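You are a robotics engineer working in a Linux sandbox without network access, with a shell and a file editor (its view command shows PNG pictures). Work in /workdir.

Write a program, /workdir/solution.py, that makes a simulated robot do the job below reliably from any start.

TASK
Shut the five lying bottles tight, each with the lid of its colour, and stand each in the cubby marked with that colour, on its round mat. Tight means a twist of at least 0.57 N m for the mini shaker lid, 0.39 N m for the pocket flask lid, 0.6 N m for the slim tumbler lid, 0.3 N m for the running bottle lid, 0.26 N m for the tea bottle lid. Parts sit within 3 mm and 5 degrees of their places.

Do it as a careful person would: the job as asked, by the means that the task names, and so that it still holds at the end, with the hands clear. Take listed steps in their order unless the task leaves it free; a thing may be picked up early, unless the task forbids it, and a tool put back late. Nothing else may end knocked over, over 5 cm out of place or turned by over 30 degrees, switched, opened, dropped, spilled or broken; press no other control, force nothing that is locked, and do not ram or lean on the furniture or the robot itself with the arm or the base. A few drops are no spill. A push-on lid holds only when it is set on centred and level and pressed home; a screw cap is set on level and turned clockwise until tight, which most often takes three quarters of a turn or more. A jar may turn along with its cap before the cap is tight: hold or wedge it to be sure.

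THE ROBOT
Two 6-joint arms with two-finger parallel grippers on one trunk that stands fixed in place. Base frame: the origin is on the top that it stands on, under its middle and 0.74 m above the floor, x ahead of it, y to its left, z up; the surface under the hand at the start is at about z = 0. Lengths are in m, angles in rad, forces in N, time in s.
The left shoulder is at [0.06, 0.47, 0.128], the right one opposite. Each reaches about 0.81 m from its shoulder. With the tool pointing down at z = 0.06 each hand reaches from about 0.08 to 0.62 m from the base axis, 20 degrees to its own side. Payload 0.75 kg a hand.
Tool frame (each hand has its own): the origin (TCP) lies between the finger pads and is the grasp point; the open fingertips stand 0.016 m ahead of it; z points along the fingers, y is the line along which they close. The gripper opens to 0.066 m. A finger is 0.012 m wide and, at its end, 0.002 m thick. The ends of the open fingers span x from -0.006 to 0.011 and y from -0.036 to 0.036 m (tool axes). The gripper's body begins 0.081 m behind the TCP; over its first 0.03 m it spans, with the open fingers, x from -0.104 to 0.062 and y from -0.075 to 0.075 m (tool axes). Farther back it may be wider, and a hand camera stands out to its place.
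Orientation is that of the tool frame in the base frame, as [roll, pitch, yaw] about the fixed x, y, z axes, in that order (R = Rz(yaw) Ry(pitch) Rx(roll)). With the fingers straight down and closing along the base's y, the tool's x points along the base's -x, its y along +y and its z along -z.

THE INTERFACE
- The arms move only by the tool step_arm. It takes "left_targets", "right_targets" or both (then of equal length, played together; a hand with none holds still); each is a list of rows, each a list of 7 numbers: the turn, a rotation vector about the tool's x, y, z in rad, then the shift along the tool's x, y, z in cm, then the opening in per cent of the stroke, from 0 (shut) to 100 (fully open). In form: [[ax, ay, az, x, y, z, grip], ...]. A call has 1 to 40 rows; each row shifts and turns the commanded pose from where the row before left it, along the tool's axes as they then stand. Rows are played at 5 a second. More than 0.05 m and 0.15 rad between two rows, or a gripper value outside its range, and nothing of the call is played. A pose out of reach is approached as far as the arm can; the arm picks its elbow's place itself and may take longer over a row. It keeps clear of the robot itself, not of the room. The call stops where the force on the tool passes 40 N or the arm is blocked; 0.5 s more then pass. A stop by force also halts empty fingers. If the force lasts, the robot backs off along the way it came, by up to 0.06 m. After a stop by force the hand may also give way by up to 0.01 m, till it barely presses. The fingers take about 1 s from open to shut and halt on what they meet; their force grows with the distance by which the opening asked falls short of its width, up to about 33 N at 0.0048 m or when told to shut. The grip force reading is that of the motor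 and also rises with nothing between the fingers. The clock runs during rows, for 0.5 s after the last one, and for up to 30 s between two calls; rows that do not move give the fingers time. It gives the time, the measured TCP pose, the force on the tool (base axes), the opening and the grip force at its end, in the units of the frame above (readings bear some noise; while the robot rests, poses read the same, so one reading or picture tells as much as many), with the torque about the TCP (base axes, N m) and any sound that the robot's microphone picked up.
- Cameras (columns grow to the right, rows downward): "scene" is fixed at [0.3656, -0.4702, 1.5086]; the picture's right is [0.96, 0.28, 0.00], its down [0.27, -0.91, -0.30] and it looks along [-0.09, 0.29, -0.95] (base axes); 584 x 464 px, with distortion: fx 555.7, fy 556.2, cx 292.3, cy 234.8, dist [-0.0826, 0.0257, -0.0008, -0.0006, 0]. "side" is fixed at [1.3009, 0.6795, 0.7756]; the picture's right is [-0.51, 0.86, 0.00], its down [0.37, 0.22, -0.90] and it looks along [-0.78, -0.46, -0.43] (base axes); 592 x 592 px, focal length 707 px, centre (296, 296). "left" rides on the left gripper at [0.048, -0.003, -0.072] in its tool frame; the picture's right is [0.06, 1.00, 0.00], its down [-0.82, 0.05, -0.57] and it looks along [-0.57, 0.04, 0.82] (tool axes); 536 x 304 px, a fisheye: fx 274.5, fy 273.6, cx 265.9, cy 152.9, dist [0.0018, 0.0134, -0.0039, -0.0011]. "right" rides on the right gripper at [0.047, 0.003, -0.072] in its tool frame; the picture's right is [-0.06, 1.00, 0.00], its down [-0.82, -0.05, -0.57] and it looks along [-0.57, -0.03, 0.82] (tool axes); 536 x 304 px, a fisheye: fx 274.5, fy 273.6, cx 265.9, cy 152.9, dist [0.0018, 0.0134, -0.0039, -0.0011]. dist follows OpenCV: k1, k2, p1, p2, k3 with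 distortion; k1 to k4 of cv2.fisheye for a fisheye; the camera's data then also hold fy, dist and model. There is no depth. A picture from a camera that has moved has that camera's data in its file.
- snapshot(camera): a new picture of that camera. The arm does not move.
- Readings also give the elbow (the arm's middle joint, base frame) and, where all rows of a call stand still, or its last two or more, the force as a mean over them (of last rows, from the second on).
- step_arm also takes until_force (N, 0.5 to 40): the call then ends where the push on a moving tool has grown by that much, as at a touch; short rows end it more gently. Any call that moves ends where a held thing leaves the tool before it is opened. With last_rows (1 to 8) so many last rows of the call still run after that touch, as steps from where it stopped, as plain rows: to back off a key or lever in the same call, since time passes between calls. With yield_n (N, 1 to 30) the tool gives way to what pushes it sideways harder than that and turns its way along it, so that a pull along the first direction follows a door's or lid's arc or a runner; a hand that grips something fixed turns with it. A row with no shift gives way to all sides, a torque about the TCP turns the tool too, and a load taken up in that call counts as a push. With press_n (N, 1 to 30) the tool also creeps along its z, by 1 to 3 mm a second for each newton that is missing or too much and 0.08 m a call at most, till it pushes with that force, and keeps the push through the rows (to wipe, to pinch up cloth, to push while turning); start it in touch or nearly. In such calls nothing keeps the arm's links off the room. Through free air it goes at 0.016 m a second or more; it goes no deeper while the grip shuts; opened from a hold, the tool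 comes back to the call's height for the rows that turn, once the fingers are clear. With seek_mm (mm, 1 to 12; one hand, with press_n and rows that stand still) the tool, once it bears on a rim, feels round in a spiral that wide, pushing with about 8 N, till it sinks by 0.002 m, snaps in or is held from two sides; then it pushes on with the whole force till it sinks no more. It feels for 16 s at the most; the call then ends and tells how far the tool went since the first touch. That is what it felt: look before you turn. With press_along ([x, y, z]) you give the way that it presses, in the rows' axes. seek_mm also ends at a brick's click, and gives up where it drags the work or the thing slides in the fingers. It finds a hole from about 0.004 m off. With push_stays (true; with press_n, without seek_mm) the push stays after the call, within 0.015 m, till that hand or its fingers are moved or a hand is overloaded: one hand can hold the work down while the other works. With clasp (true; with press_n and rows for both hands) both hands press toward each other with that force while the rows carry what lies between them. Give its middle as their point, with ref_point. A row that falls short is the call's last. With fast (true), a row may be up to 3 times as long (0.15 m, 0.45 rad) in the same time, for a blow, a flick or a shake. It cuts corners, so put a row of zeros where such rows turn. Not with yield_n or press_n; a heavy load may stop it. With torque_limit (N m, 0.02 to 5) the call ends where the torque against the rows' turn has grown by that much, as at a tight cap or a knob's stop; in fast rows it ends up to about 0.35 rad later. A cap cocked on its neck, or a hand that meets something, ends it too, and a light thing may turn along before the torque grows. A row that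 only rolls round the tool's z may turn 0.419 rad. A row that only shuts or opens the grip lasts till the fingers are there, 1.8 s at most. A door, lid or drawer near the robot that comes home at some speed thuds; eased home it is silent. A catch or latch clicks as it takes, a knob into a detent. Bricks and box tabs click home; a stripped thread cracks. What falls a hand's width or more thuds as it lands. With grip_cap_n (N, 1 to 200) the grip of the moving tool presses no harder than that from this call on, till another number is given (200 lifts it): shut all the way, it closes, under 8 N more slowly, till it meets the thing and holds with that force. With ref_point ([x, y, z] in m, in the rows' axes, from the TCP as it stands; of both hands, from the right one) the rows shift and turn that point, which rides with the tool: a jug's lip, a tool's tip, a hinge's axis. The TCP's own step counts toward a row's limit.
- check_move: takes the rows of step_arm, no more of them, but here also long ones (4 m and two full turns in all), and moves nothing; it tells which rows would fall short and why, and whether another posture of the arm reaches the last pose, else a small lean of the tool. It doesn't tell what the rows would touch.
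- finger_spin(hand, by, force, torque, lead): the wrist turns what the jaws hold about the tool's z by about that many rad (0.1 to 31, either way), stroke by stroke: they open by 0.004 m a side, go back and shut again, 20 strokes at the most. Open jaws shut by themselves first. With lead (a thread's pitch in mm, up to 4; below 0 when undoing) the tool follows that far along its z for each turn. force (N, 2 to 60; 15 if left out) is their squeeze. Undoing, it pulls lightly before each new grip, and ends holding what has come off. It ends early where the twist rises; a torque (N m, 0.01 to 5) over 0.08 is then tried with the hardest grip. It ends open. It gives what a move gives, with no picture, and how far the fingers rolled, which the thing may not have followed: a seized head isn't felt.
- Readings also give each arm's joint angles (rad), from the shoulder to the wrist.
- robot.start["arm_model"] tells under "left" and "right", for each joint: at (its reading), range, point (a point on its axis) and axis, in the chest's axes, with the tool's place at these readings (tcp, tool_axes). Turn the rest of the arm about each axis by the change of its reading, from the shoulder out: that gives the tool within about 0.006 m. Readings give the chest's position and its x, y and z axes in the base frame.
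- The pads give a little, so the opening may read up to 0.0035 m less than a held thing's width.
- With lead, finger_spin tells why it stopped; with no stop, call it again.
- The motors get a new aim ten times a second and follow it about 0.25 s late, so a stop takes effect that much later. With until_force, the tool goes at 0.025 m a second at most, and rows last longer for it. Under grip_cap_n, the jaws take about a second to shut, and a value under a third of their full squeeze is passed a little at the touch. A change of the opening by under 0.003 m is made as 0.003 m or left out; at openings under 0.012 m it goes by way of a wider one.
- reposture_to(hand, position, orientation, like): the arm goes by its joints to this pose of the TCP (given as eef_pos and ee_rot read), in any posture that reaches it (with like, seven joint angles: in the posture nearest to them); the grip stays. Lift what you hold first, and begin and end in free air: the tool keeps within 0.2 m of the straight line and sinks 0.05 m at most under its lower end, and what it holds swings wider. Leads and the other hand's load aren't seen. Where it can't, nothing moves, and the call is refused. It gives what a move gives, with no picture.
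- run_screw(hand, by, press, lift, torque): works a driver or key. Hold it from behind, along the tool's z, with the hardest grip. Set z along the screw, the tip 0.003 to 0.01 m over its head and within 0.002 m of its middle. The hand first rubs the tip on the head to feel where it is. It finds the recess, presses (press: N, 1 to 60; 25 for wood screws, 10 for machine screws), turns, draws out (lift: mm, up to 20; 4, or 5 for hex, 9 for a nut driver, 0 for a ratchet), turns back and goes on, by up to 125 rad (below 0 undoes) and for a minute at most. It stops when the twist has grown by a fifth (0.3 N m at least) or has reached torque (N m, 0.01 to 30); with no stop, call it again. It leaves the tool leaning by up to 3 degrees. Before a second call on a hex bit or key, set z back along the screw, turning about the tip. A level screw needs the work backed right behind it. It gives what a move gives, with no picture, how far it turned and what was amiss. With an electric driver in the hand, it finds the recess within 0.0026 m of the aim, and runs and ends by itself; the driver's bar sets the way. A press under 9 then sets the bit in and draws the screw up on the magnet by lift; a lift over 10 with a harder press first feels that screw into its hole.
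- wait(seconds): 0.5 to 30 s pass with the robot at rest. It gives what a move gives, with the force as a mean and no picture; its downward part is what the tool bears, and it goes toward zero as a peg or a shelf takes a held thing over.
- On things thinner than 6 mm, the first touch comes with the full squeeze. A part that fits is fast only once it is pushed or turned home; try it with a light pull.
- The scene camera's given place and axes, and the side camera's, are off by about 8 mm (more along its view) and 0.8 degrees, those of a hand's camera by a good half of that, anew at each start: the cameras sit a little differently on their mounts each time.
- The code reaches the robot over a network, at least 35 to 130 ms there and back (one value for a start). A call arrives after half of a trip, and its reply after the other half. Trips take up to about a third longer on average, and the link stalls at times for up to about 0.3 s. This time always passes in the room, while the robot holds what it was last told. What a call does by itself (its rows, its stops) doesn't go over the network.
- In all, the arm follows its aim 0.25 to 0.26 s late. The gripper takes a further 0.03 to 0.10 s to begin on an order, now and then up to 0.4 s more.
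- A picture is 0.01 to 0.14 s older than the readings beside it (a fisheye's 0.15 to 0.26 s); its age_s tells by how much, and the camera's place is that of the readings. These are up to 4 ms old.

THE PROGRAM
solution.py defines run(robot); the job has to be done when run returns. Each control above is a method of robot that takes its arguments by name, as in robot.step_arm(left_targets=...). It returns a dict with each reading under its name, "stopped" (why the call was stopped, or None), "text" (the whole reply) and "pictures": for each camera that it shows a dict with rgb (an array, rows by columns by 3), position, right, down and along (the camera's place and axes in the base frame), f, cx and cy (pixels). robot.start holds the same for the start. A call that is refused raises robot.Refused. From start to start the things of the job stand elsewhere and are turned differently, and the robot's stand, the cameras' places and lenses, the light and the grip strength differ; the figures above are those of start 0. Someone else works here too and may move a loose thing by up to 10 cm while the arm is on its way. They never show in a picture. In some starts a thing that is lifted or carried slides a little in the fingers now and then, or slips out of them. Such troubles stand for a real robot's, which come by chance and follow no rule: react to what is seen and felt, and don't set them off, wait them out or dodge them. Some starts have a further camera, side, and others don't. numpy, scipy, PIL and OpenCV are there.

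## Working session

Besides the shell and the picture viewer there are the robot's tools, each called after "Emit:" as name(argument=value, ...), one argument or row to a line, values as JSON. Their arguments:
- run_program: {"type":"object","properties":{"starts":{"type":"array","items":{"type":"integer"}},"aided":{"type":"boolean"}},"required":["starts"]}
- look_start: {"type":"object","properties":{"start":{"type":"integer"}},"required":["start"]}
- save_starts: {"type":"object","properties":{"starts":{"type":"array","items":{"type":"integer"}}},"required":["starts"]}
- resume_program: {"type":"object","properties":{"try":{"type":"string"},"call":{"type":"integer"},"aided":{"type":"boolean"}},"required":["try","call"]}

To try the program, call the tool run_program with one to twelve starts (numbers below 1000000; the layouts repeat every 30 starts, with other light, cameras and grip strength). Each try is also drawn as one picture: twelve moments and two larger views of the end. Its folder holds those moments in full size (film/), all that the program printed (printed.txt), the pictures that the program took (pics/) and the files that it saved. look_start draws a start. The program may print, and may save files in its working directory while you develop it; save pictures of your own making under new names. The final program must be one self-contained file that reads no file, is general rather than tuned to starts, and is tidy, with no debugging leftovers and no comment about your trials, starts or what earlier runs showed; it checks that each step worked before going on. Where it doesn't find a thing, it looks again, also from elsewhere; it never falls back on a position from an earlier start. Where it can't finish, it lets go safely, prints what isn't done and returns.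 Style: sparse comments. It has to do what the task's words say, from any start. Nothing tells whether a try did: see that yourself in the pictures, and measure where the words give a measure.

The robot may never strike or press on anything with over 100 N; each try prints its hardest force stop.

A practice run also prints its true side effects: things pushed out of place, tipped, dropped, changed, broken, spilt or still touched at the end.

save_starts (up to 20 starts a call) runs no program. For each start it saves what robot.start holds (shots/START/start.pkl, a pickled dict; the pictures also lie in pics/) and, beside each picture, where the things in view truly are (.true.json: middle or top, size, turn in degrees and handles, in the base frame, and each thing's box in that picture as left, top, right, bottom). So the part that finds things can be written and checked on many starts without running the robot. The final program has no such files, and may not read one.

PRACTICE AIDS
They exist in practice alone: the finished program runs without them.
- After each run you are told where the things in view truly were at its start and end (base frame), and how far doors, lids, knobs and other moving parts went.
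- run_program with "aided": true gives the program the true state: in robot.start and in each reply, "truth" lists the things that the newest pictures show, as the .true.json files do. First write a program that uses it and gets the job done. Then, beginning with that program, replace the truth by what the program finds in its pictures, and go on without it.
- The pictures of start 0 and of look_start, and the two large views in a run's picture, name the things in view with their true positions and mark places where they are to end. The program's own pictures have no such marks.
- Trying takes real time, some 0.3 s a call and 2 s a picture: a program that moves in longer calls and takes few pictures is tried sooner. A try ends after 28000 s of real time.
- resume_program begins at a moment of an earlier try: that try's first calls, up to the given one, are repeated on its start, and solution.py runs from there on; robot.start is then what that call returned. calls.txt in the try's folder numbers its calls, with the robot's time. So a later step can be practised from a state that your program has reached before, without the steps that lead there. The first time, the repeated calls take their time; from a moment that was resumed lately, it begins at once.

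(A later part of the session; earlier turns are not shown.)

```bash
cd /workdir; cat src/60_task.py
```

```text
# ---------------------------------------------------------------- the steps of the job

def parked(side):
    return aim([0.27, 0.55 * SIDE[side], 0.3], 0, 90 * DEG)


def lookouts(side, tour):
    """Poses from which a hand's camera sees its half of the table, a little different on each tour."""
    s = SIDE[side]
    elsewhere = shift([0, (0, 0.07, -0.03)[tour % 3] * s, 0])
    return [elsewhere @ aim([0.38, 0.37 * s, 0.24], 0, 105 * DEG),
            elsewhere @ aim([0.38, 0.12 * s, 0.25], -60 * s * DEG, 90 * DEG, -1.2 * s),
            elsewhere @ aim([0.37, 0.2 * s, 0.24], -145 * s * DEG, 30 * DEG, np.pi)]


class Job:
    PATIENCE = 5  # setbacks in a row without progress

    def __init__(self, robot):
        self.world, self.troubles = World(robot), (Trouble, robot.Refused)
        self.arms, self.bottles, self.lids = self.world.arms, self.world.bottles, self.world.lids
        self.fixed = [name for name in self.world.cameras if name not in SIDE]
        self.tours, self.slipping = 0, []

    def attempt(self, step, *arguments):
        try:
            step(*arguments)
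            return True
        except self.troubles as trouble:
            print('Setback:', trouble)
            return False

    # ------------------------------------------------------------ looking

    def park(self, *arms):
        for arm in arms:
            if apart(arm.T, parked(arm.side))[0] > 0.06:
                arm.travel(parked(arm.side))

    def scan(self, name):
        world = self.world
        world.snapshot(name)
        if world.rack.shape.order or world.find_rack(name):
            world.study(name)
            for tint, bottle in self.bottles.items():
                if bottle.capped and not bottle.tight and world.find(name, self.lids[tint]):
                    bottle.shape, bottle.turned = bottle.model.bottle, 0

    def survey(self):
        world = self.world
        for name in self.fixed:
            if not world.rack.shape.order:
                world.find_rack(name)
        self.park(*self.arms.values())
        for name in self.fixed:
            if name == self.fixed[0] or not all(thing.found for thing in world.wanted):
                self.scan(name)
        for arm in self.arms.values():
            for T in lookouts(arm.side, self.tours):
                if self.attempt(arm.travel, T):
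                    self.scan(arm.side)
            self.park(arm)
        self.tours += 1
        if not world.rack.shape.order:
            raise Trouble('the cubbies are not in sight')
        for bottle in self.bottles.values():
            if bottle.tight and not bottle.found:  # a cubby hides it from all but a look from straight ahead
                bottle.rest_at(cubby(world, bottle, 0), 0.005)

    def sees(self, arm, thing):
        """Looks through a hand's camera; false if the thing should show in it and does not."""
        for _ in range(2):
            seen = self.world.look(arm.side).get(thing)
            weight = 1.1 if thing.parent else 0.5
            if thing.found and (not seen or seen.support > max(weight * seen.against, 0.15 * seen.count - 5)):
                return True
        thing.found = bool(thing.parent)
        return False

    def watch(self, arm, thing):
        if not self.sees(arm, thing):
            raise Trouble('the %s is not where it should be' % thing.name)

    # ------------------------------------------------------------ taking and setting down

    def squeeze(self, arm, thing, height):
        arm.grip(0)
        if not -0.006 < arm.width - thing.shape.girth(height) < 0.003:
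            raise Trouble('the %s hand did not get hold of the %s' % (arm.side, thing.name))

    def close_on(self, arm, thing, grip, toward):
        """Shuts the fingers on a thing that lies between them."""
        T = twirled(thing.T, toward) @ grip
        if apart(arm.T, T)[0] > 0.035:
            raise Trouble('the %s is not between the fingers' % thing.name)
        arm.settle(T)
        self.squeeze(arm, thing, grip[2, 3])
        self.attach(arm, thing, grip, toward)

    def attach(self, arm, thing, grip, toward):
        T = inverse(arm.T) @ twirled(thing.T, toward)
        centred = apply(T, Z * grip[2, 3])
        T = shift(centred * [1, 0, 1]) @ pose(rotation(-T[1, 2] * np.cross(T[:3, 2], Y)), 0) @ shift(-centred) @ T
        thing.put(T, [0.3 * DEG, 0.8 * DEG, 0.3 * DEG, 0.0012, 0.0003, 0.0012], arm.tool, np.zeros(3))
        arm.load = thing

    def release(self, arm, width=OPEN, sigma=0.003):
        self.world.come_to_rest(arm.load, sigma)
        arm.load = None
        arm.grip(width)

    def approach(self, arm, thing, grip, toward):
        """Brings the open fingers round a thing by sight; false if it turns out to have been moved."""
        planned = thing.T

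        def stays():
            return (self.sees(arm, thing) and angle_between(thing.T[:3, 2], planned[:3, 2]) < 0.2
                    and np.linalg.norm(thing.middle - apply(planned, thing.shape.middle)) < 0.02)

        def short_by(distance):
            return twirled(thing.T, toward) @ grip @ shift(-Z * distance)

        clear = 0.045 if thing.is_lid or abs(grip[2, 2]) > 0.99 else 0.06
        arm.travel(short_by(clear), 0.015)
        if not stays():
            return False
        arm.glide(short_by(clear - 0.012))
        if not stays():
            return False
        arm.settle(short_by(clear - 0.015), 0.002)
        arm.glide(short_by(0), 0.04)
        if stays():
            return True
        arm.glide(arm.T @ shift(-Z * clear))
        return False

    def pick(self, arm, thing, grip):
        """Takes a thing and lifts it; if it slips as it rises, it is put back and taken again."""
        for retry in range(4):
            for name in self.fixed:
                if not thing.found:
                    self.world.look(name)
            score, toward = plan_pick(self.world, arm.side, thing, grip, True)
            if score < 0 or not thing.found:
                break
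            if self.approach(arm, thing, grip, toward):
                self.close_on(arm, thing, grip, toward)
                start = arm.T
                arm.glide(shift(Z * 0.025) @ start)
                self.watch(arm, thing)
                if not thing.slipped(grip, 0.005 * (1 + retry)):
                    return
                self.lower(arm, start)
                self.release(arm)
                arm.glide(arm.T @ shift(-Z * 0.045))
        raise Trouble('the %s hand cannot take the %s' % (arm.side, thing.name))

    def lower(self, arm, T):
        """Lowers the hand toward the pose T, step by step, till its load is borne."""
        now = (arm.T - T)[2, 3]
        for height in [*np.arange(0.005, now - 0.006, 0.004)[::-1], *np.arange(-0.002, -0.015, -0.003)]:
            arm.glide(shift(Z * height) @ T, 0.03)
            before, now = now, (arm.T - T)[2, 3]
            if now > height + 0.0015 and (height < 0 or now > before - 0.001):
                return
        raise Trouble('the %s meets nothing to stand on' % arm.load.name)

    def stand(self, arm, T):
        """Carries the load to the upright pose T and lets go of it there."""
        thing = arm.load
        arm.travel(shift(Z * 0.025) @ T @ inverse(thing.local), 0.015)
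        self.watch(arm, thing)
        arm.settle(shift(Z * 0.025) @ T @ inverse(thing.local), 0.005)
        self.lower(arm, T @ inverse(thing.local))
        self.release(arm)

    def move(self, thing, side, grip):
        arm = self.arms[side]
        thing.moves += 1
        self.park(self.arms[OTHER[side]])
        self.pick(arm, thing, grip)
        self.put_aside(arm)

    def put_aside(self, arm):
        thing = arm.load
        value, T = plan_spot(self.world, arm.side, thing, inverse(thing.local), True)
        if value < 0:
            raise Trouble('no place for the %s' % thing.name)
        self.stand(arm, T)
        arm.glide(arm.T @ shift(-Z * 0.05))
        self.watch(arm, thing)

    # ------------------------------------------------------------ shutting a bottle

    def shut(self, bottle, side, grip, station):
        holder, screwer, lid = self.arms[side], self.arms[OTHER[side]], self.lids[bottle.model.tint]
        if bottle.capped:
            self.park(screwer)
        else:
            self.park(holder)
            self.pick(screwer, lid, crown_grip(lid))
            screwer.travel(self.waiting_pose(screwer), 0.015)
        self.pick(holder, bottle, grip)
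        self.stand(holder, station)
        self.hold(holder, bottle, grip)
        if bottle.capped:
            screwer.travel(self.crown(bottle, SWEEP[0], 0.035), 0.01)
            self.watch(screwer, bottle)
            screwer.settle(self.crown(bottle, SWEEP[0], 0.03), 0.002)
        else:
            self.set_on(screwer, bottle, lid)
        self.screw(screwer, bottle, grip)
        screwer.glide(shift(Z * 0.035) @ screwer.T)
        self.release(holder)
        holder.glide(holder.T @ shift(-Z * 0.055))
        self.watch(holder, bottle)

    def hold(self, arm, bottle, grip):
        """Grips the standing bottle a little deep, where the fingers resist a twist best."""
        self.watch(arm, bottle)
        self.close_on(arm, bottle, grip @ shift(Z * 0.004), arm.T[:3, 2])

    def waiting_pose(self, arm):
        poses = placed(*grid([0.34, 0.38, 0.42], np.array([0.18, 0.24, 0.3]) * SIDE[arm.side]), 0.19) @ grip_at(0, 90)
        return poses[arm.space().rating(poses).argmax()]

    def crown(self, bottle, heading, above=0.0):
        return twirled(bottle.T, level(heading)) @ shift(Z * above) @ crown_grip(bottle)

    def set_on(self, arm, bottle, lid):
        """Sets the held lid on the bottle's neck."""
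        heading, mouth = 20 * DEG * SIDE[arm.side], bottle.shape.height

        def over(height, aside=0.0):
            return twirled(bottle.T, level(heading)) @ shift([0, aside, mouth + height]) @ inverse(lid.local)

        def sunk():
            return lid.T[2, 3] - min(bottle.T[2, 3], 0.002) < mouth - 0.0055

        for _ in range(3):
            arm.travel(over(0.014, 0.04 * SIDE[arm.side]), 0.01)
            self.watch(arm, bottle)
            arm.glide(over(0.008))
            for _ in range(2):
                self.watch(arm, lid)
                arm.settle(over(0.005))
            arm.glide(over(-0.009), 0.02)
            if not sunk():
                arm.glide(shift(-Z * 0.003) @ arm.T, 0.02)
            if not sunk():
                arm.play([], 2, press_n=6, seek_mm=5)
            if sunk():
                self.world.centre(lid, bottle, mouth, [0, 1])
                arm.load, bottle.shape, lid.found = None, bottle.model.shut, False
                return
            arm.settle(over(0.016), 0.004)
            lid.unsettle(0.003)
            bottle.unsettle(0.001)
        raise Trouble('the %s does not go onto the neck' % lid.name)

    def take_crown(self, arm, bottle):
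        """Takes the lid afresh, at the start of a stroke."""
        above = max(0, bottle.model.travel - bottle.model.lead * bottle.turned) - 0.002
        arm.grip(OPEN)
        arm.settle(self.crown(bottle, arm.heading, above), 0.003)
        arm.roll(arm.heading - SWEEP[0], 0.35)
        arm.settle(self.crown(bottle, SWEEP[0], above), 0.002)
        height = crown_grip(bottle)[2, 3]
        self.squeeze(arm, bottle, height)
        self.world.centre(arm.tool, bottle, height, [1])

    def stroke(self, arm, bottle, end, **options):
        start = arm.heading
        stopped = arm.roll(start - end, 0.13, bottle.model.lead, **options)
        bottle.turned += start - arm.heading
        return stopped

    def tighten(self, arm, holder, twist):
        """Bears down on the lid and turns it slowly; tells whether it took the twist, or else turned freely."""
        bottle, width, force = holder.load, holder.width, 30 * twist * Z
        arm.push(-force)
        reached = arm.roll(0.3, 0.02, torque_limit=twist)
        loose = not reached and arm.twist < 0.33
        if reached:
            arm.roll(0.07, 0.015)  # a stop makes the wrist spring back, so end on a forward twist
        else:
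            arm.push(force)
        bottle.rest = shift(Z * (holder.width - width) / Fingers.TAPER) @ bottle.rest  # it rolls in between the fingers
        arm.grip(OPEN)
        return reached, loose

    def screw(self, arm, bottle, grip):
        """Turns the lid clockwise, stroke by stroke, till it takes its twist with a margin."""
        holder, margins, snug = self.arms[OTHER[arm.side]], [1.2, 1.17, 1.13, 1.1, 1.07, 1.04], False
        for _ in range(16):
            self.take_crown(arm, bottle)
            if not snug:
                snug = self.stroke(arm, bottle, SWEEP[-1], torque_limit=0.15)
                if snug and bottle.turned < 4:  # too early to be tight: it has caught
                    self.stroke(arm, bottle, SWEEP[0])
                    snug = False
                continue
            reached, loose = self.tighten(arm, holder, margins[0] * bottle.model.twist)
            if loose:
                snug = False
            elif reached or len(margins) == 1:
                bottle.tight = True
                self.slipping += [bottle] * (not reached)
                return
            else:
                margins.pop(0)
                self.release(holder)
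                self.hold(holder, bottle, grip)
        raise Trouble('the %s lid does not get tight' % bottle.model.name)

    # ------------------------------------------------------------ standing a bottle in its cubby

    def off_mat(self, bottle):
        return (bottle.T - cubby(self.world, bottle, 0))[:3, 3] * [1, 1, 0]

    def slide(self, arm, place, grip, way, start, end):
        poses = lane(place, grip, way, np.linspace(start, end, 9))
        path = solve_joints(arm.side, poses)
        if not followable(path):
            raise Trouble('the %s arm cannot follow the way to the cubby' % arm.side)
        if end < start:
            arm.settle(poses[0], 0.002)
        arm.follow(path, 0.04)
        if apart(arm.T, poses[-1])[0] > 0.014:
            raise Trouble('the %s hand is held back on the way to the cubby' % arm.side)

    def carry_in(self, arm, heading):
        bottle, grip = arm.load, inverse(arm.load.local)

        def hover():
            return shift(Z * HOVER) @ cubby(self.world, bottle, heading)

        room, way = plan_lane(self.world, arm.side, bottle, grip, hover(), True)
        if room < -0.004:
            raise Trouble('the way to the %s cubby is not free' % bottle.model.tint)
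        arm.travel(lane(hover(), grip, way, np.ones(1))[0], 0.012)
        for start, end in ((1, 0.8), (0.8, 0.4), (0.4, 0)):
            self.watch(arm, bottle)
            if bottle.slipped(grip):
                raise Trouble('the %s has slipped in the fingers' % bottle.name)
            self.slide(arm, hover(), inverse(bottle.local), way, start, end)

    def seat(self, arm, heading, bias):
        """Lowers the load onto its mat, and again if it strays on the way down."""
        bottle, stray = arm.load, np.zeros(3)
        for retry in range(9):
            if retry:
                arm.settle(shift(Z * 0.008) @ arm.T, 0.003)
            bottle.unsettle(0.0007)
            self.watch(arm, bottle)
            aimed = shift(-bias - stray) @ cubby(self.world, bottle, heading)
            arm.settle(shift(Z * 0.006) @ aimed @ inverse(bottle.local), 0.0015)
            self.lower(arm, aimed @ inverse(bottle.local))
            miss = self.off_mat(bottle) + bias
            if np.linalg.norm(miss) < 0.001 + 0.00015 * retry:
                return
            stray += miss / 5

    def take_up(self, arm, bottle, grip, heading):
        self.close_on(arm, bottle, grip, cubby(self.world, bottle, heading)[:3, 0])
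        arm.settle(shift(Z * 0.008) @ arm.T, 0.003)

    def put_on_mat(self, arm, grip, heading):
        """Lets go of the load on its mat, and takes it up again while it turns out to stand off the middle."""
        bottle, bias = arm.load, np.zeros(3)
        for retry in range(6):
            if retry:
                self.take_up(arm, bottle, grip, heading)
            self.seat(arm, heading, bias)
            self.release(arm, release_width(bottle, grip))
            self.watch(arm, bottle)
            miss = self.off_mat(bottle)
            if np.linalg.norm(miss) < 0.0012 + 0.00015 * retry:
                return
            bias = (bias + miss / 2).clip(-0.003, 0.003)

    def shelve(self, bottle, side, grip, heading):
        world, arm = self.world, self.arms[side]

        def place():
            return twirled(bottle.T, cubby(world, bottle, heading)[:3, 0])

        def reach(*shares):
            for start, end in zip(shares, shares[1:]):
                self.slide(arm, place(), grip, way, start, end)
                self.watch(arm, bottle)

        self.park(self.arms[OTHER[side]])
        if world.floor(bottle.middle):
            room, way = plan_lane(world, side, bottle, grip, place(), False)
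            arm.travel(lane(place(), grip, way, np.ones(1))[0], 0.012)
            arm.grip(release_width(bottle, grip))
            self.watch(arm, bottle)
            reach(1, 0.6)
        else:
            self.pick(arm, bottle, grip)
            heading = max(heading + np.array([0, -1, 1, -2, 2]) * DEG,
                          key=lambda h: min(FEASIBLE, cubby_room(world, side, bottle, inverse(bottle.local), h)))
            self.carry_in(arm, heading)
        for retry in itertools.count():
            if arm.load:
                self.put_on_mat(arm, grip, heading)
                room, way = plan_lane(world, side, bottle, grip, place(), False)
                reach(0, 0.6)
            tolerance = 0.0016 + 0.0003 * (retry + bottle.setbacks + (room < 0))
            if np.linalg.norm(self.off_mat(bottle)) < min(tolerance, 0.0024) or retry == 3:
                break
            reach(0.6, 0.35, 0)
            self.take_up(arm, bottle, grip, heading)
        reach(0.6, 1)
        arm.grip(OPEN)
        bottle.shelved = bottle.lean == UPRIGHT and np.linalg.norm(self.off_mat(bottle)) < 0.0025
        if not bottle.shelved:
            raise Trouble('the %s is off its mat' % bottle.name)

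    # ------------------------------------------------------------ choosing what to do

    def direct_step(self):
        """The shelving or shutting that is best done next, and how much room it has."""
        world = self.world
        pending = [bottle for bottle in self.bottles.values() if bottle.found and not bottle.shelved]
        pending = [bottle for bottle in pending if bottle.setbacks <= 1 + min(b.setbacks for b in pending)]
        for bottle in sorted(pending, key=lambda b: abs(b.middle[1])):
            if bottle.tight and bottle.lean == UPRIGHT:
                score, plan = plan_shelving(world, bottle)
                if score > FEASIBLE:
                    return np.inf, self.shelve, plan
        ready = [b for b in pending if not b.tight and (b.capped or self.lids[b.model.tint].found)]
        score, plan = max((plan_shutting(world, bottle) for bottle in ready), default=(-1, None),
                          key=lambda p: (p[0] > ROOMY and porch_free(world, p[1][0]), p[0]))
        return score, self.shut, plan

    def room_after(self, thing, spot):
        """How much room the next direct step would have with a thing moved to a spot."""
        saved, state = self.world.belief.copy(), dict(vars(thing))
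        thing.rest_at(spot, 0)
        score = self.direct_step()[0]
        self.world.belief.restore(saved)
        vars(thing).update(state)
        return score

    def next_step(self):
        world = self.world
        world.look(self.fixed[0])
        for world.nudge in (0.0, 0.016):
            score, step, plan = self.direct_step()
            movable = [t for t in world.things if not t.shelved and t.moves < 4 and not world.floor(t.middle)]
            for thing in movable if score < np.inf else ():
                if thing.tight and (thing.lean != UPRIGHT or abs(thing.middle[1]) < 0.3):
                    value, move, _ = plan_moving(world, thing)
                    if value > 0:
                        return self.move, move
            if score > ROOMY:
                return step, plan
            clearing = []
            for thing in sorted(movable, key=lambda t: 0.2 * t.moves + abs(t.middle[1])):
                value, move, spot = plan_moving(world, thing)
                if value > 0 and self.room_after(thing, spot) > max(score, FEASIBLE) + 0.002:
                    return self.move, move
                if value > 0 and not thing.moves:
                    clearing.append(move)
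            if score > FEASIBLE:
                return step, plan
            if clearing and (world.nudge or abs(clearing[0][0].middle[1]) < 0.25):
                return self.move, clearing[0]
        raise Trouble('nothing more is in sight and within reach')

    # ------------------------------------------------------------ getting over a setback

    def free_hand(self, arm):
        """Lets go of what stands by itself, notes a drop, and backs off."""
        if arm.load:
            arm.grip(0)
            if arm.width < 0.02:
                self.release(arm, 0, 0.012)
            elif self.world.borne(arm.load):
                self.release(arm, arm.width + 0.008)
        elif arm.width > 0.02 and not arm.opening:
            arm.grip(arm.width + 0.012)
        arm.withdraw()

    def put_down_here(self, arm):
        """Lowers the load straight down till it is borne, and lets go."""
        spheres = arm.load.shape.spheres()
        height = (apply(arm.load.T, spheres[:, :3])[:, 2] - spheres[:, 3]).min() - self.world.floor(arm.load.middle)
        self.attempt(lambda: arm.glide(shift(-Z * (height + 0.004)) @ arm.T, 0.03, until_force=15))
        self.release(arm, OPEN, 0.012)
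        arm.withdraw()

    def let_go(self):
        """Sets down whatever is still held and takes both hands out of the way."""
        for arm in sorted(self.arms.values(), key=lambda arm: -arm.T[2, 3]):
            self.attempt(self.free_hand, arm)
        for arm in sorted(self.arms.values(), key=lambda arm: 1 + arm.load.is_lid if arm.load else 0):
            for step in (self.put_aside, self.put_aside, self.put_down_here):
                if arm.load and not self.attempt(step, arm):
                    self.attempt(self.free_hand, arm)
            if not self.attempt(self.park, arm):
                self.attempt(arm.withdraw)
            if not arm.load and arm.opening < 100:
                self.attempt(arm.grip, OPEN)

    def work(self):
        self.survey()
        while not all(bottle.shelved for bottle in self.bottles.values()):
            step, (thing, *plan) = self.next_step()
            try:
                step(thing, *plan)
            except self.troubles:
                thing.setbacks += 1
                raise
            thing.setbacks = 0

    def progress(self):
        return sum(bottle.capped + bottle.tight + int(bottle.shelved) for bottle in self.bottles.values())


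def run(robot):
    job, best, setbacks = Job(robot), 0, 0
    while setbacks < job.PATIENCE and not job.attempt(job.work):
        setbacks = 1 if job.progress() > best else setbacks + 1
        best = max(best, job.progress())
        job.let_go()
    job.let_go()
    for bottle in job.bottles.values():
        if not bottle.tight:
            print('Not done: the %s is not shut tight.' % bottle.name)
        if bottle in job.slipping:
            print('Not sure: the %s slipped in the fingers before its lid took the full twist.' % bottle.name)
        if not bottle.shelved:
            print('Not done: the %s is not on its mat.' % bottle.name)
```

```bash
cd /workdir; cp dev/solution_032.py solution.py; cat src/40_motion.py src/55_plans.py
```

```text
# ---------------------------------------------------------------- clearance and routes

class Trouble(Exception):
    """A step did not go as it should."""


def arm_cover():
    """Spheres round the left arm's links, in mm: link, x, y, z, radius, and the way they slide as the fingers open."""
    rows = []
    for s in (1, -1):
        rows += [(1, 60, 22 * s, 300, 34, 0), (1, 25, 20 * s, 295, 31, 0)]
        rows += [(2, 0, (28 - 22 * t) * s, 200 * t, 23, 0) for t in np.linspace(0.2, 1, 5)]
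        rows += [(3, 3, 10 * s, z, 26, 0) for z in (235, 268, 300)] + [(3, 8 * s, -31, z, 16, 0) for z in (212, 230)]
        rows += [(5, x, y * s, -92, 20, 0) for x in (-12, 8) for y in (20, 57)]
        rows += [(5, -97, 10 * s, -111, 17, 0), (5, -75, 10 * s, -119, 16, 0)]
        rows += [(5, x, y * s, z, r, s) for x, y, z, r in (
            (4, 0, 12, 4.5), (4, 2, 3, 6), (2, 4.5, -10, 8), (-7, 10, -27, 9), (9, 10, -27, 9),
            (-14, 13, -48, 12), (12, 13, -48, 12), (0, 16, -66, 17))]
        rows += [(5, min(14 - z / 3, 27), min(1.3 - 0.47 * z, 19) * s, z, 6, s) for z in range(-14, -51, -6)]
    rows += [(1, 0, 0, z, 30, 0) for z in range(130, 280, 24)]
    rows += [(4, 0, 0, 35, 32, 0), (5, 0, 0, -140, 30, 0), (5, -8, 0, -105, 33, 0), (5, -48, 0, -118, 16, 0),
             (5, 50, 0, -80, 14, 0), (5, 30, 0, -82, 16, 0)]
    rows = np.array(rows)
    return rows[:, 0].astype(int), rows[:, 1:4] / 1000, rows[:, 4] / 1000, rows[:, 5]


COVER_LINK, COVER_AT, COVER_RADIUS, COVER_SLIDE = arm_cover()


def arm_spheres(side, q, width):
    F = link_frames(side, q)[..., COVER_LINK, :3, :]
    at = (COVER_AT + np.outer(COVER_SLIDE, Y) * width / 2) * [1, SIDE[side], 1]
    return np.einsum('...ij,...j->...i', F[..., :3], at) + F[..., 3], COVER_RADIUS


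class Space:
    """How far one arm and its load stay from the table, the rack, the things and the other arm."""
    SPAN, SLACK = 0.67, 0.004  # the fingertips are slimmer than their spheres

    def __init__(self, side, width, rack, things, other=None, load=None):
        self.side, self.width, self.other, self.berth = side, width, other, 0.0
        self.rack, self.things = (inverse(rack.T), rack.shape), [(inverse(T), *rest) for T, *rest in things]
        self.load = np.zeros((0, 4))
        if load:
            T, shape = load
            self.load = np.c_[apply(T, shape.spheres()[:, :3]), shape.spheres()[:, 3]]

    def gap(self, postures, landing=False):
        """At a landing the fingers and the load are meant to come near the table or the cubby's floor."""
        postures = np.asarray(postures)
        gaps = np.full(postures.shape[:-1], -1.0)
        valid = ((postures > LOW) & (postures < HIGH)).all(-1)
        q = postures[valid]
        if len(q):
            gaps[valid] = np.concatenate([self.measure(q[k:k + 300], landing) for k in range(0, len(q), 300)])
        return gaps

    def measure(self, q, landing):
        centres, radii = arm_spheres(self.side, q, self.width)
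        centres = np.concatenate([centres, apply(forward(self.side, q), self.load[:, :3])], 1)
        radii, carried = np.r_[radii, self.load[:, 3]], np.ones(len(self.load), bool)
        fingers = landing & np.r_[COVER_SLIDE != 0, ~carried]
        raised = centres + Z * 0.03 * (landing & np.r_[COVER_SLIDE != 0, carried] & (centres[..., 2] < 0.06))[..., None]
        near = [raised[..., 2], self.SPAN - np.abs(centres[..., 1]), self.rack[1].distance(apply(self.rack[0], raised))]
        near += [shape.distance(apply(T, centres)) + give * fingers - self.berth for T, shape, give in self.things]
        foot = np.linalg.norm(centres[..., :2] - shoulder(self.side)[:2], axis=-1) - 0.12
        near.append(np.where(np.r_[COVER_LINK > 2, carried], foot, 1))
        if self.other:
            near.append((cdist(centres.reshape(-1, 3), self.other[0]) - self.other[1]).min(1).reshape(len(q), -1))
        return (np.min(near, 0) - radii).min(1)

    def rating(self, poses, stretch=0.75):
        """The gap at landing poses, less a charge for a stretched arm and for joints near their ends."""
        q = solve_joints(self.side, poses)
        spare = np.minimum(q - LOW, HIGH - q).min(-1)
        charge = 0.25 * (stretch - q[..., 2]).clip(0) ** 2 + 0.1 * (0.12 - spare).clip(0)
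        gap = self.gap(q, True)
        return np.minimum(gap, 0.02 + 0.05 * (gap - 0.02)) - np.nan_to_num(charge)


def fill(corners, step=0.03):
    """Postures along the straight joint-space legs between corners."""
    legs = [np.linspace(a, b, 1 + max(1, int(np.ceil((np.abs(b - a) * REACH).max() / step / REACH[0]))))[1:]
            for a, b in zip(corners, corners[1:])]
    return np.vstack([corners[:1]] + legs)


REACH = np.array([0.55, 0.55, 0.45, 0.25, 0.25, 0.12])  # about how far a radian of each joint moves the hand


def route(space, start, goal, margin=0.025, keep_low=False):
    """A short way between two postures, bent by two random corners where the straight one is not clear."""
    if not followable(np.array([goal, goal])):
        raise Trouble('out of the reach of the %s arm' % space.side)
    ends = space.gap([start, goal])
    rng = np.random.default_rng(0)
    best, least = None, np.inf
    spread = np.array([1, 1, 1, 1.5, 1.2, 1.5])
    corners = np.array([start + (goal - start) / 3, goal + (start - goal) / 3])

    def cost(pair):
        path = fill([start, *pair, goal], 0.04)
        run = np.r_[0, np.cumsum(np.linalg.norm(np.diff(path, axis=0) * REACH, axis=1))]
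        wanted = np.minimum(margin, np.minimum(ends[0] + 0.25 * run, ends[1] + 0.25 * (run[-1] - run)) - 0.002)
        short = (wanted - space.gap(path)).clip(0)
        height = forward(space.side, path)[:, 2, 3].mean() * 3 * keep_low
        return run[-1] + height + 30 * short.max() + 5 * short.mean() * len(path) ** 0.5, short.max(), path

    for attempt in range(700):
        scale = rng.choice([0.05, 0.12, 0.3, 0.6])
        pair = corners + (attempt > 0) * scale * spread * rng.normal(size=(2, 6)) * (rng.random((2, 6)) < 0.5)
        if attempt % 10 == 1:
            pair = np.array([start, goal]) + rng.random() * np.array([0, -0.5, -0.1, 0, 0, 0])
        pair = pair.clip(LOW + 0.02, HIGH - 0.02)
        value, short, path = cost(pair)
        if value < least:
            corners, least, best = pair, value, (short, path)
        if best[0] == 0 and (attempt >= 120 or attempt == 0 and not keep_low):
            break
    if best[0] > margin / 2:
        raise Trouble('no clear way for the %s arm' % space.side)
    return best[1]


def straight(side, A, B):
    distance, angle = apart(A, B)
    shares = np.linspace(0, 1, 2 + int(max(distance / 0.008, angle / 0.04)))
    return solve_joints(side, np.array([between(A, B, share) for share in shares]))


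def followable(path):
    return bool(((path > LOW) & (path < HIGH)).all() and np.abs(np.diff(path, axis=0)).max() < 0.4)


# ---------------------------------------------------------------- moving an arm

def yielding(side, q):
    """How far each joint trails its aim through friction, and how far it droops under the arm's weight."""
    weight = np.linalg.norm(link_frames(side, q)[[2, 4, 5], :2, 3] - shoulder(side)[:2], axis=1) @ [7.2, 9.3, 4]
    return np.array([4, 0.5 + 1.35 * weight, 5.5, 3, 2, 4.5]) / 1000, np.array([0, 3.8 * weight, 0, 0, 0, 0]) / 1000


class Arm:
    FINEST = np.array([0.7, 1.2, 1.5, 2, 2, 3]) / 1000
    STIFFNESS = np.array([43, 265, 227, 78, 37, 10.4])  # of the joints, in N m a radian

    def __init__(self, world, side):
        self.world, self.side = world, side
        self.linkage = Linkage(world.belief, side, world.reading)
        self.tool = Frame(world.belief, np.eye(4), [0, 0, 0, 0.0003, 0.0003, 0.0015], self.linkage, Fingers(self.width))
        self.flank, self.opening, self.load = np.zeros(6), 100, None

    @property
    def width(self):
        return self.world.reading[self.side + '_width']

    @property
    def twist(self):
        """The torque against a clockwise roll."""
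        return -self.T[:3, 2] @ self.world.reading[self.side + '_ft_torque']

    @property
    def T(self):
        return self.tool.T

    @property
    def q(self):
        return solve_joints(self.side, self.T)

    @property
    def heading(self):
        """Where the side of a downward hand that has no camera points."""
        return bearing(-self.T[:3, 0])

    def spheres(self):
        return arm_spheres(self.side, self.q, self.width)

    def space(self):
        load = self.load and (self.load.local, self.load.shape)
        return self.world.space(self.side, [self.load], self.width, load, True)

    def to_read(self, postures):
        """What the joints read when the fingers truly are where these postures put them."""
        return solve_joints(self.side, forward(self.side, postures) @ inverse(self.tool.local)) - self.linkage.error

    def call(self, control, passed=(), **arguments):
        reading = self.world.reading = getattr(self.world.robot, control)(**arguments)
        self.linkage.advance([*passed, read_joints(reading, self.side)])
        other = self.world.arms[OTHER[self.side]]
        other.linkage.advance([read_joints(reading, other.side)])
        return reading

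    def row(self, step):
        return np.r_[rotvec(step[:3, :3]), 100 * step[:3, 3], self.opening].round(6).tolist()

    def play(self, postures, rest=1, opening=None, **options):
        """Runs the joints through postures, aiming past them by their friction; gives the reason of a stop.
        Before the fingers take a new opening the aim is eased, lest the arm creep on."""
        q, flank, aims = self.linkage.read, self.flank, []
        for posture in [q, *postures]:
            flank = np.clip(flank + (posture - q) / self.FINEST, -1, 1)
            friction, droop = yielding(self.side, posture)
            aims.append(posture + flank * friction - droop)
            q = posture
        if opening is not None:
            aims.append(q - droop)
        poses = forward(self.side, np.array(aims))
        rows = [self.row(inverse(A) @ B) for A, B in zip(poses, poses[1:])]
        self.opening = self.opening if opening is None else opening
        rows += [self.row(np.eye(4))] * rest
        stopped = self.call('step_arm', postures[:-1], **{self.side + '_targets': rows}, **options)['stopped']
        aimed = self.linkage.read if stopped or 'press_n' in options else aims[-1]
        self.flank = np.clip((aimed + droop - self.linkage.read) / friction, -1, 1)
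        return stopped

    def follow(self, path, speed, **options):
        """Runs along a path of true postures, easing in and out."""
        path = self.to_read(path)
        path += np.linspace(1, 0, len(path))[:, None] * (self.linkage.read - path[0])
        poses = forward(self.side, path)
        moves = np.array([apart(A, B) for A, B in zip(poses, poses[1:])])
        ticks = np.max([moves[:, 0] / (speed / 5), moves[:, 1] / 0.085, np.abs(np.diff(path, axis=0)).max(1) / 0.13], 0)
        clock = np.r_[0, np.cumsum(ticks + 1e-6)]
        count = int(np.ceil(clock[-1] + 1.5))
        pace = np.minimum(1, np.minimum(np.arange(count) + 1, count - np.arange(count)) / 2.5)
        when = np.cumsum(pace) / pace.sum() * clock[-1]
        postures = np.array([np.interp(when, clock, joint) for joint in path.T]).T
        for part in np.array_split(postures, 1 + count // 39):
            stopped = self.play(part, **options)
            if stopped:
                raise Trouble('the %s arm was stopped: %s' % (self.side, stopped))

    def glide(self, T, speed=0.06, **options):
        path = straight(self.side, self.T, T)
        if not followable(path):
            raise Trouble('the %s arm cannot go straight there' % self.side)
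        self.follow(path, speed, **options)

    def travel(self, T, margin=0.025):
        path = route(self.space(), self.q, solve_joints(self.side, T), margin, bool(self.load))
        self.follow(path, 0.13 if self.load else 0.17)

    def withdraw(self):
        """Backs straight out of a tight place, by the way that leaves the most room."""
        back, lengths = -self.T[:3, 2], np.arange(0, 0.1, 0.01)
        flat = back * [1, 1, 0]
        ways = unit(np.array([back, flat, flat + 0.2 * Z, back + Z, Z]))
        poses = placed(*(ways.T[..., None] * lengths)) @ self.T
        gaps = self.space().gap(solve_joints(self.side, poses))
        merit = 3 * np.minimum.accumulate(gaps, 1) + gaps.clip(max=0.02) - 0.02 * lengths
        way, length = np.unravel_index(merit.argmax(), merit.shape)
        if length:
            self.glide(poses[way, length], 0.04)

    def settle(self, T, within=0.001):
        """Nudges the arm till the tool is at T."""
        for _ in range(5):
            start = self.T
            distance, angle = apart(start, T)
            if distance < within and angle < 8 * within:
                return
            self.glide(T)
            pushed = np.linalg.norm(self.world.reading[self.side + '_contact_force'][:2]) > 20
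            stuck = pushed and apart(start, self.T)[0] < 0.0018
            if np.linalg.norm((self.T - T)[:2, 3]) > (0.0045 if stuck else 0.011):
                raise Trouble('the %s hand is held back' % self.side)

    def grip(self, width):
        self.play([], opening=min(100.0, 100 * float(width) / OPEN))

    def push(self, force):
        """Shifts the joints' aims so that the hand, held where it is, adds this force."""
        q = self.linkage.read
        T = forward(self.side, q)
        torques = force @ (about(T[:3, 3]) @ joint_screws(self.side, q))[3:]
        step = inverse(T) @ forward(self.side, q + torques / self.STIFFNESS / 3)
        self.call('step_arm', **{self.side + '_targets': [self.row(step)] * 3})

    def roll(self, angle, step, lead=0.0, **options):
        """Turns the wrist clockwise by steps, sinking by lead for each radian; gives the reason of a stop."""
        angles = np.linspace(0, angle, 2 + int(abs(angle) / step))[1:]
        postures = solve_joints(self.side, forward(self.side, self.linkage.read) @ placed(0, 0, lead * angles, angles))
        if not followable(np.vstack([self.linkage.read, postures])):
            raise Trouble('the %s wrist cannot turn that far' % self.side)
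        return self.play(postures, **options)


# ---------------------------------------------------------------- plans
# A grip is a tool pose in a round thing's frame; it heads along the frame's x, which may be twirled at will.

HEADINGS = np.arange(24) * 15 * DEG
SWEEP = np.linspace(90, -90, 7) * DEG  # headings of a screwing stroke that keep the hand's bulge off the rack
FEASIBLE, ROOMY, HOVER = 0.002, 0.005, 0.008


def grip_at(height, pitch, camera_on_top=False, short=0.0):
    return aim([0, 0, height], 0, pitch * DEG, np.pi * camera_on_top) @ shift(-Z * short)


def crown_grip(thing):
    """From straight above, on a lid."""
    return grip_at(thing.model.skirt + thing.model.seat * thing.capped - 0.003, 90)


def holding_grips(bottle):
    return [grip_at(bottle.model.bottle.height - 0.055, pitch) for pitch in (3, 10)]


def shelving_grip(bottle, pitch):
    """Under the shoulder, and with the fingertips only, since a cubby is narrow."""
    return grip_at(bottle.model.shoulder - 0.009, pitch, True, 0.006)


def carrying_grips(thing):
    if thing.is_lid:
        return [grip_at(thing.model.skirt - 0.004, pitch, top) for pitch in (90, 70, 50) for top in (False, True)]
    if not thing.capped or thing.lean == LYING:
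        return [grip_at(thing.shape.height / 2 + rise, pitch, top)
                for rise in (0.015, 0.035) for pitch in (10, 25) for top in (False, True)]
    return [crown_grip(thing)] + [grip_at(0.1, pitch, top) for pitch in (15, 40) for top in (False, True)]


def release_width(thing, grip):
    """Just clear of a bottle, and less so once the fingers may have met a cubby's wall."""
    return thing.shape.girth(grip[2, 3]) + 0.006 - 0.001 * min(thing.setbacks, 2)


def rate_stand(world, side, thing, grip, poses, ignore=(), other_arm=False, there=False):
    """How well an arm can set a thing at these poses, or take it if it is there already."""
    ignore, tools = [thing, *ignore], poses @ grip
    empty = world.space(side, ignore, OPEN, None, other_arm)
    loaded = empty if there else world.space(side, ignore, OPEN, (inverse(grip), thing.shape), other_arm)
    scores = loaded.rating(tools)
    good = scores > 0
    scores[good] = np.min([scores[good], empty.rating(tools[good] @ shift(-Z * 0.045), 0.55),
                           loaded.rating(shift(Z * 0.025) @ tools[good], 0.55)], 0)
    return scores


def plan_pick(world, side, thing, grip, other_arm=False):
    """The best way for the thing's x to point when it is gripped, and its rating."""
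    toward = -Z[None] if thing.lean == LYING else level(HEADINGS)
    scores = rate_stand(world, side, thing, grip, twirled(thing.T, toward), (), other_arm, True)
    return scores.max(), toward[scores.argmax()]


def plan_shutting(world, bottle):
    """Which arm holds the bottle, by which grip and where, while the other screws the lid on."""
    model, lid = bottle.model, None if bottle.capped else world.lids[bottle.model.tint]
    best = (-1, None)
    for holder, screwer in OTHER.items():
        picks = [(plan_pick(world, holder, bottle, grip)[0], grip) for grip in holding_grips(bottle)]
        fetch = plan_pick(world, screwer, lid, crown_grip(lid))[0] if lid else 1
        if min(fetch, max(score for score, _ in picks)) < FEASIBLE:
            continue
        x, y = grid(np.arange(0.3, 0.44, 0.01), np.arange(-0.02, 0.13, 0.01) * SIDE[screwer])
        above = world.space(screwer, [bottle, lid])
        strokes = np.min([above.rating(placed(x, y, 0, SWEEP[:, None]) @ grip_at(height + model.skirt, 90), stretch)
                          for height, stretch in ((model.seat, 0.75), (model.seat + 0.035, 0.55))], (0, 1))
        k, heading = grid(np.flatnonzero(strokes > 0), np.arange(70, 171, 10) * DEG * SIDE[screwer])
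        k = k.astype(int)
        poses = placed(x[k], y[k], 0, heading)
        for pick, grip in picks if len(k) else ():
            scores = np.minimum(strokes[k], rate_stand(world, holder, bottle, grip, poses, [lid]))
            score = min(scores.max(), min(pick, fetch) + ROOMY * (not bottle.setbacks)) if pick >= FEASIBLE else -1
            best = max(best, (score, (bottle, holder, grip, poses[scores.argmax()])), key=lambda plan: plan[0])
    return best


def lane(place, grip, way, shares):
    """Tool poses from a bottle's place in a cubby (share 0) out to the open (share 1)."""
    swing, dip, rise = way
    out = placed(-0.085 * shares, 0, rise * shares)
    return place @ turn(2, swing * shares ** 1.5) @ out @ grip @ turn(1, -dip * shares)


def cubby(world, bottle, heading):
    return world.rack.T @ placed(*world.rack.shape.mat(bottle.model.tint), np.pi + heading)


def porch_free(world, bottle):
    """Whether nothing but its own parts lies in front of a bottle's cubby."""
    porch = apply(cubby(world, bottle, 0), [-0.085, 0, 0.04])
    return all(t.shape.distance(apply(inverse(t.T), porch)) > 0.04 for t in world.things if t.model is not bottle.model)


def plan_lane(world, side, bottle, grip, place, loaded):
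    """The best way into a cubby with the bottle, or out of it with the fingers just clear of it."""
    if loaded:
        space = world.space(side, [bottle], bottle.shape.girth(grip[2, 3]), (inverse(grip), bottle.shape))
    else:
        space = world.space(side, [bottle], release_width(bottle, grip))
    space.berth, shares = 0.008, np.linspace(0, 1, 9)
    ways = grid(np.array([0, -20, 20, -40, 40]) * DEG, np.array([0, 8, 16]) * DEG, [0.012, 0.03]).T
    poses = np.array([lane(place, grip, way, shares) for way in ways])
    spare = 0.01 * (shares - 0.5).clip(0)  # the outer end is reached less exactly
    ratings, lagging = (space.rating(shift(Z * high) @ poses, 0.6) - spare for high in (0, 0.008))
    scores = np.minimum(ratings, lagging + 0.001).min(1) + 0.1 * ratings[:, -1] - np.abs(ways) @ [0.001, 0.003, 0]
    return ratings[scores.argmax()].min(), ways[scores.argmax()]


def cubby_room(world, side, bottle, grip, heading):
    """How much room there is to carry a bottle into its cubby at this heading, and to come out without it."""
    return min(plan_lane(world, side, bottle, grip, shift(Z * height) @ cubby(world, bottle, heading), loaded)[0]
               for height, loaded in ((0, False), (HOVER, True)))


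def plan_shelving(world, bottle):
    """Which arm stands a shut bottle in its cubby, by which grip and heading; there a tight fit has to do."""
    finals, headings = [], np.arange(-12, 13, 1) * DEG
    places = placed(0, 0, np.array([[0], [HOVER]])) @ cubby(world, bottle, headings)
    for side, pitch in itertools.product(SIDE, np.arange(14, 35, 2)):
        grip = shelving_grip(bottle, pitch)
        space = world.space(side, [bottle], release_width(bottle, grip), (inverse(grip), bottle.shape))
        scores = space.rating(places @ grip).min(0) - 0.002 * np.abs(headings) - 0.00005 * abs(pitch - 24)
        if scores.max() > -ROOMY:
            pick = 1 if world.floor(bottle.middle) else plan_pick(world, side, bottle, grip)[0]
            finals += [(min(scores[k] + ROOMY, pick), side, grip, headings[k]) for k in np.argsort(-scores)[:3]]
    best = (-1, None)
    for score, side, grip, heading in sorted(finals, key=lambda final: -final[0]):
        if score > max(best[0], 0):
            score = min(score, cubby_room(world, side, bottle, grip, heading) + ROOMY)
        best = max(best, (score, (bottle, side, grip, heading)), key=lambda plan: plan[0])
    return best


def free_spots(world, thing):
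    """Places on the table for a thing, and how well each keeps it out of the way."""
    x, y = grid(np.arange(0.2, 0.48, 0.03), np.arange(-0.6, 0.61, 0.03))
    points = np.c_[x, y, 0 * x + 0.02]
    room = np.min([t.shape.distance(apply(inverse(t.T), points)) for t in [world.rack, *world.things] if t is not thing], 0)
    room -= thing.shape.radius
    ahead, aside, _ = apply(inverse(world.rack.T), points).T
    if thing.is_lid:
        merit = np.minimum(room, 0.05) + np.minimum(np.abs(y), 0.25) / 2 + np.minimum(ahead, 0.15) / 4
    else:
        merit = np.minimum(room, 0.12) + np.minimum(np.abs(aside), 0.47) / 2
    on_table = (ahead < 0.265) & (np.abs(aside) < 0.595)
    usable = on_table & (room > 0.025) & ((ahead > 0) | (np.abs(aside) > Rack.HALF))
    return x[usable], y[usable], merit[usable]


def plan_spot(world, side, thing, grip, other_arm=False):
    """Where an arm best stands a thing, so that the arm that needs it next can take it."""
    x, y, merit = free_spots(world, thing)
    if thing.is_lid:
        user, next_grip = 'left' if world.bottles[thing.model.tint].middle[1] < 0 else 'right', crown_grip(thing)
    elif thing.tight:
        user, next_grip = 'left' if cubby(world, thing, 0)[1, 3] > -0.03 else 'right', shelving_grip(thing, 24)
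    else:
        user, next_grip = side, holding_grips(thing)[-1]
    poses = placed(x[:, None], y[:, None], 0, HEADINGS[::2])
    wanted = rate_stand(world, user, thing, next_grip, poses).max(1, initial=-1)
    merit = 0.3 * (wanted > 0) + merit + 4 * wanted.clip(0)
    scores = rate_stand(world, side, thing, grip, poses, (), other_arm)
    value = np.where(scores > FEASIBLE, 4 * scores + merit[:, None], -1)
    return (value.max(), poses.reshape(-1, 4, 4)[value.argmax()]) if value.size else (-1, None)


def plan_moving(world, thing):
    """Which arm moves a thing out of the way and by which grip, and where it would go."""
    best = (-1, None, None)
    for side in SIDE:
        picks = [(plan_pick(world, side, thing, grip)[0] - 0.003 * abs(grip[0, 2]), grip) for grip in carrying_grips(thing)]
        for score, grip in sorted(picks, key=lambda pick: -pick[0])[:2]:
            if score > 0:
                value, spot = plan_spot(world, side, thing, grip)
                best = max(best, (value + 4 * score, (thing, side, grip), spot), key=lambda plan: plan[0])
    return best
```

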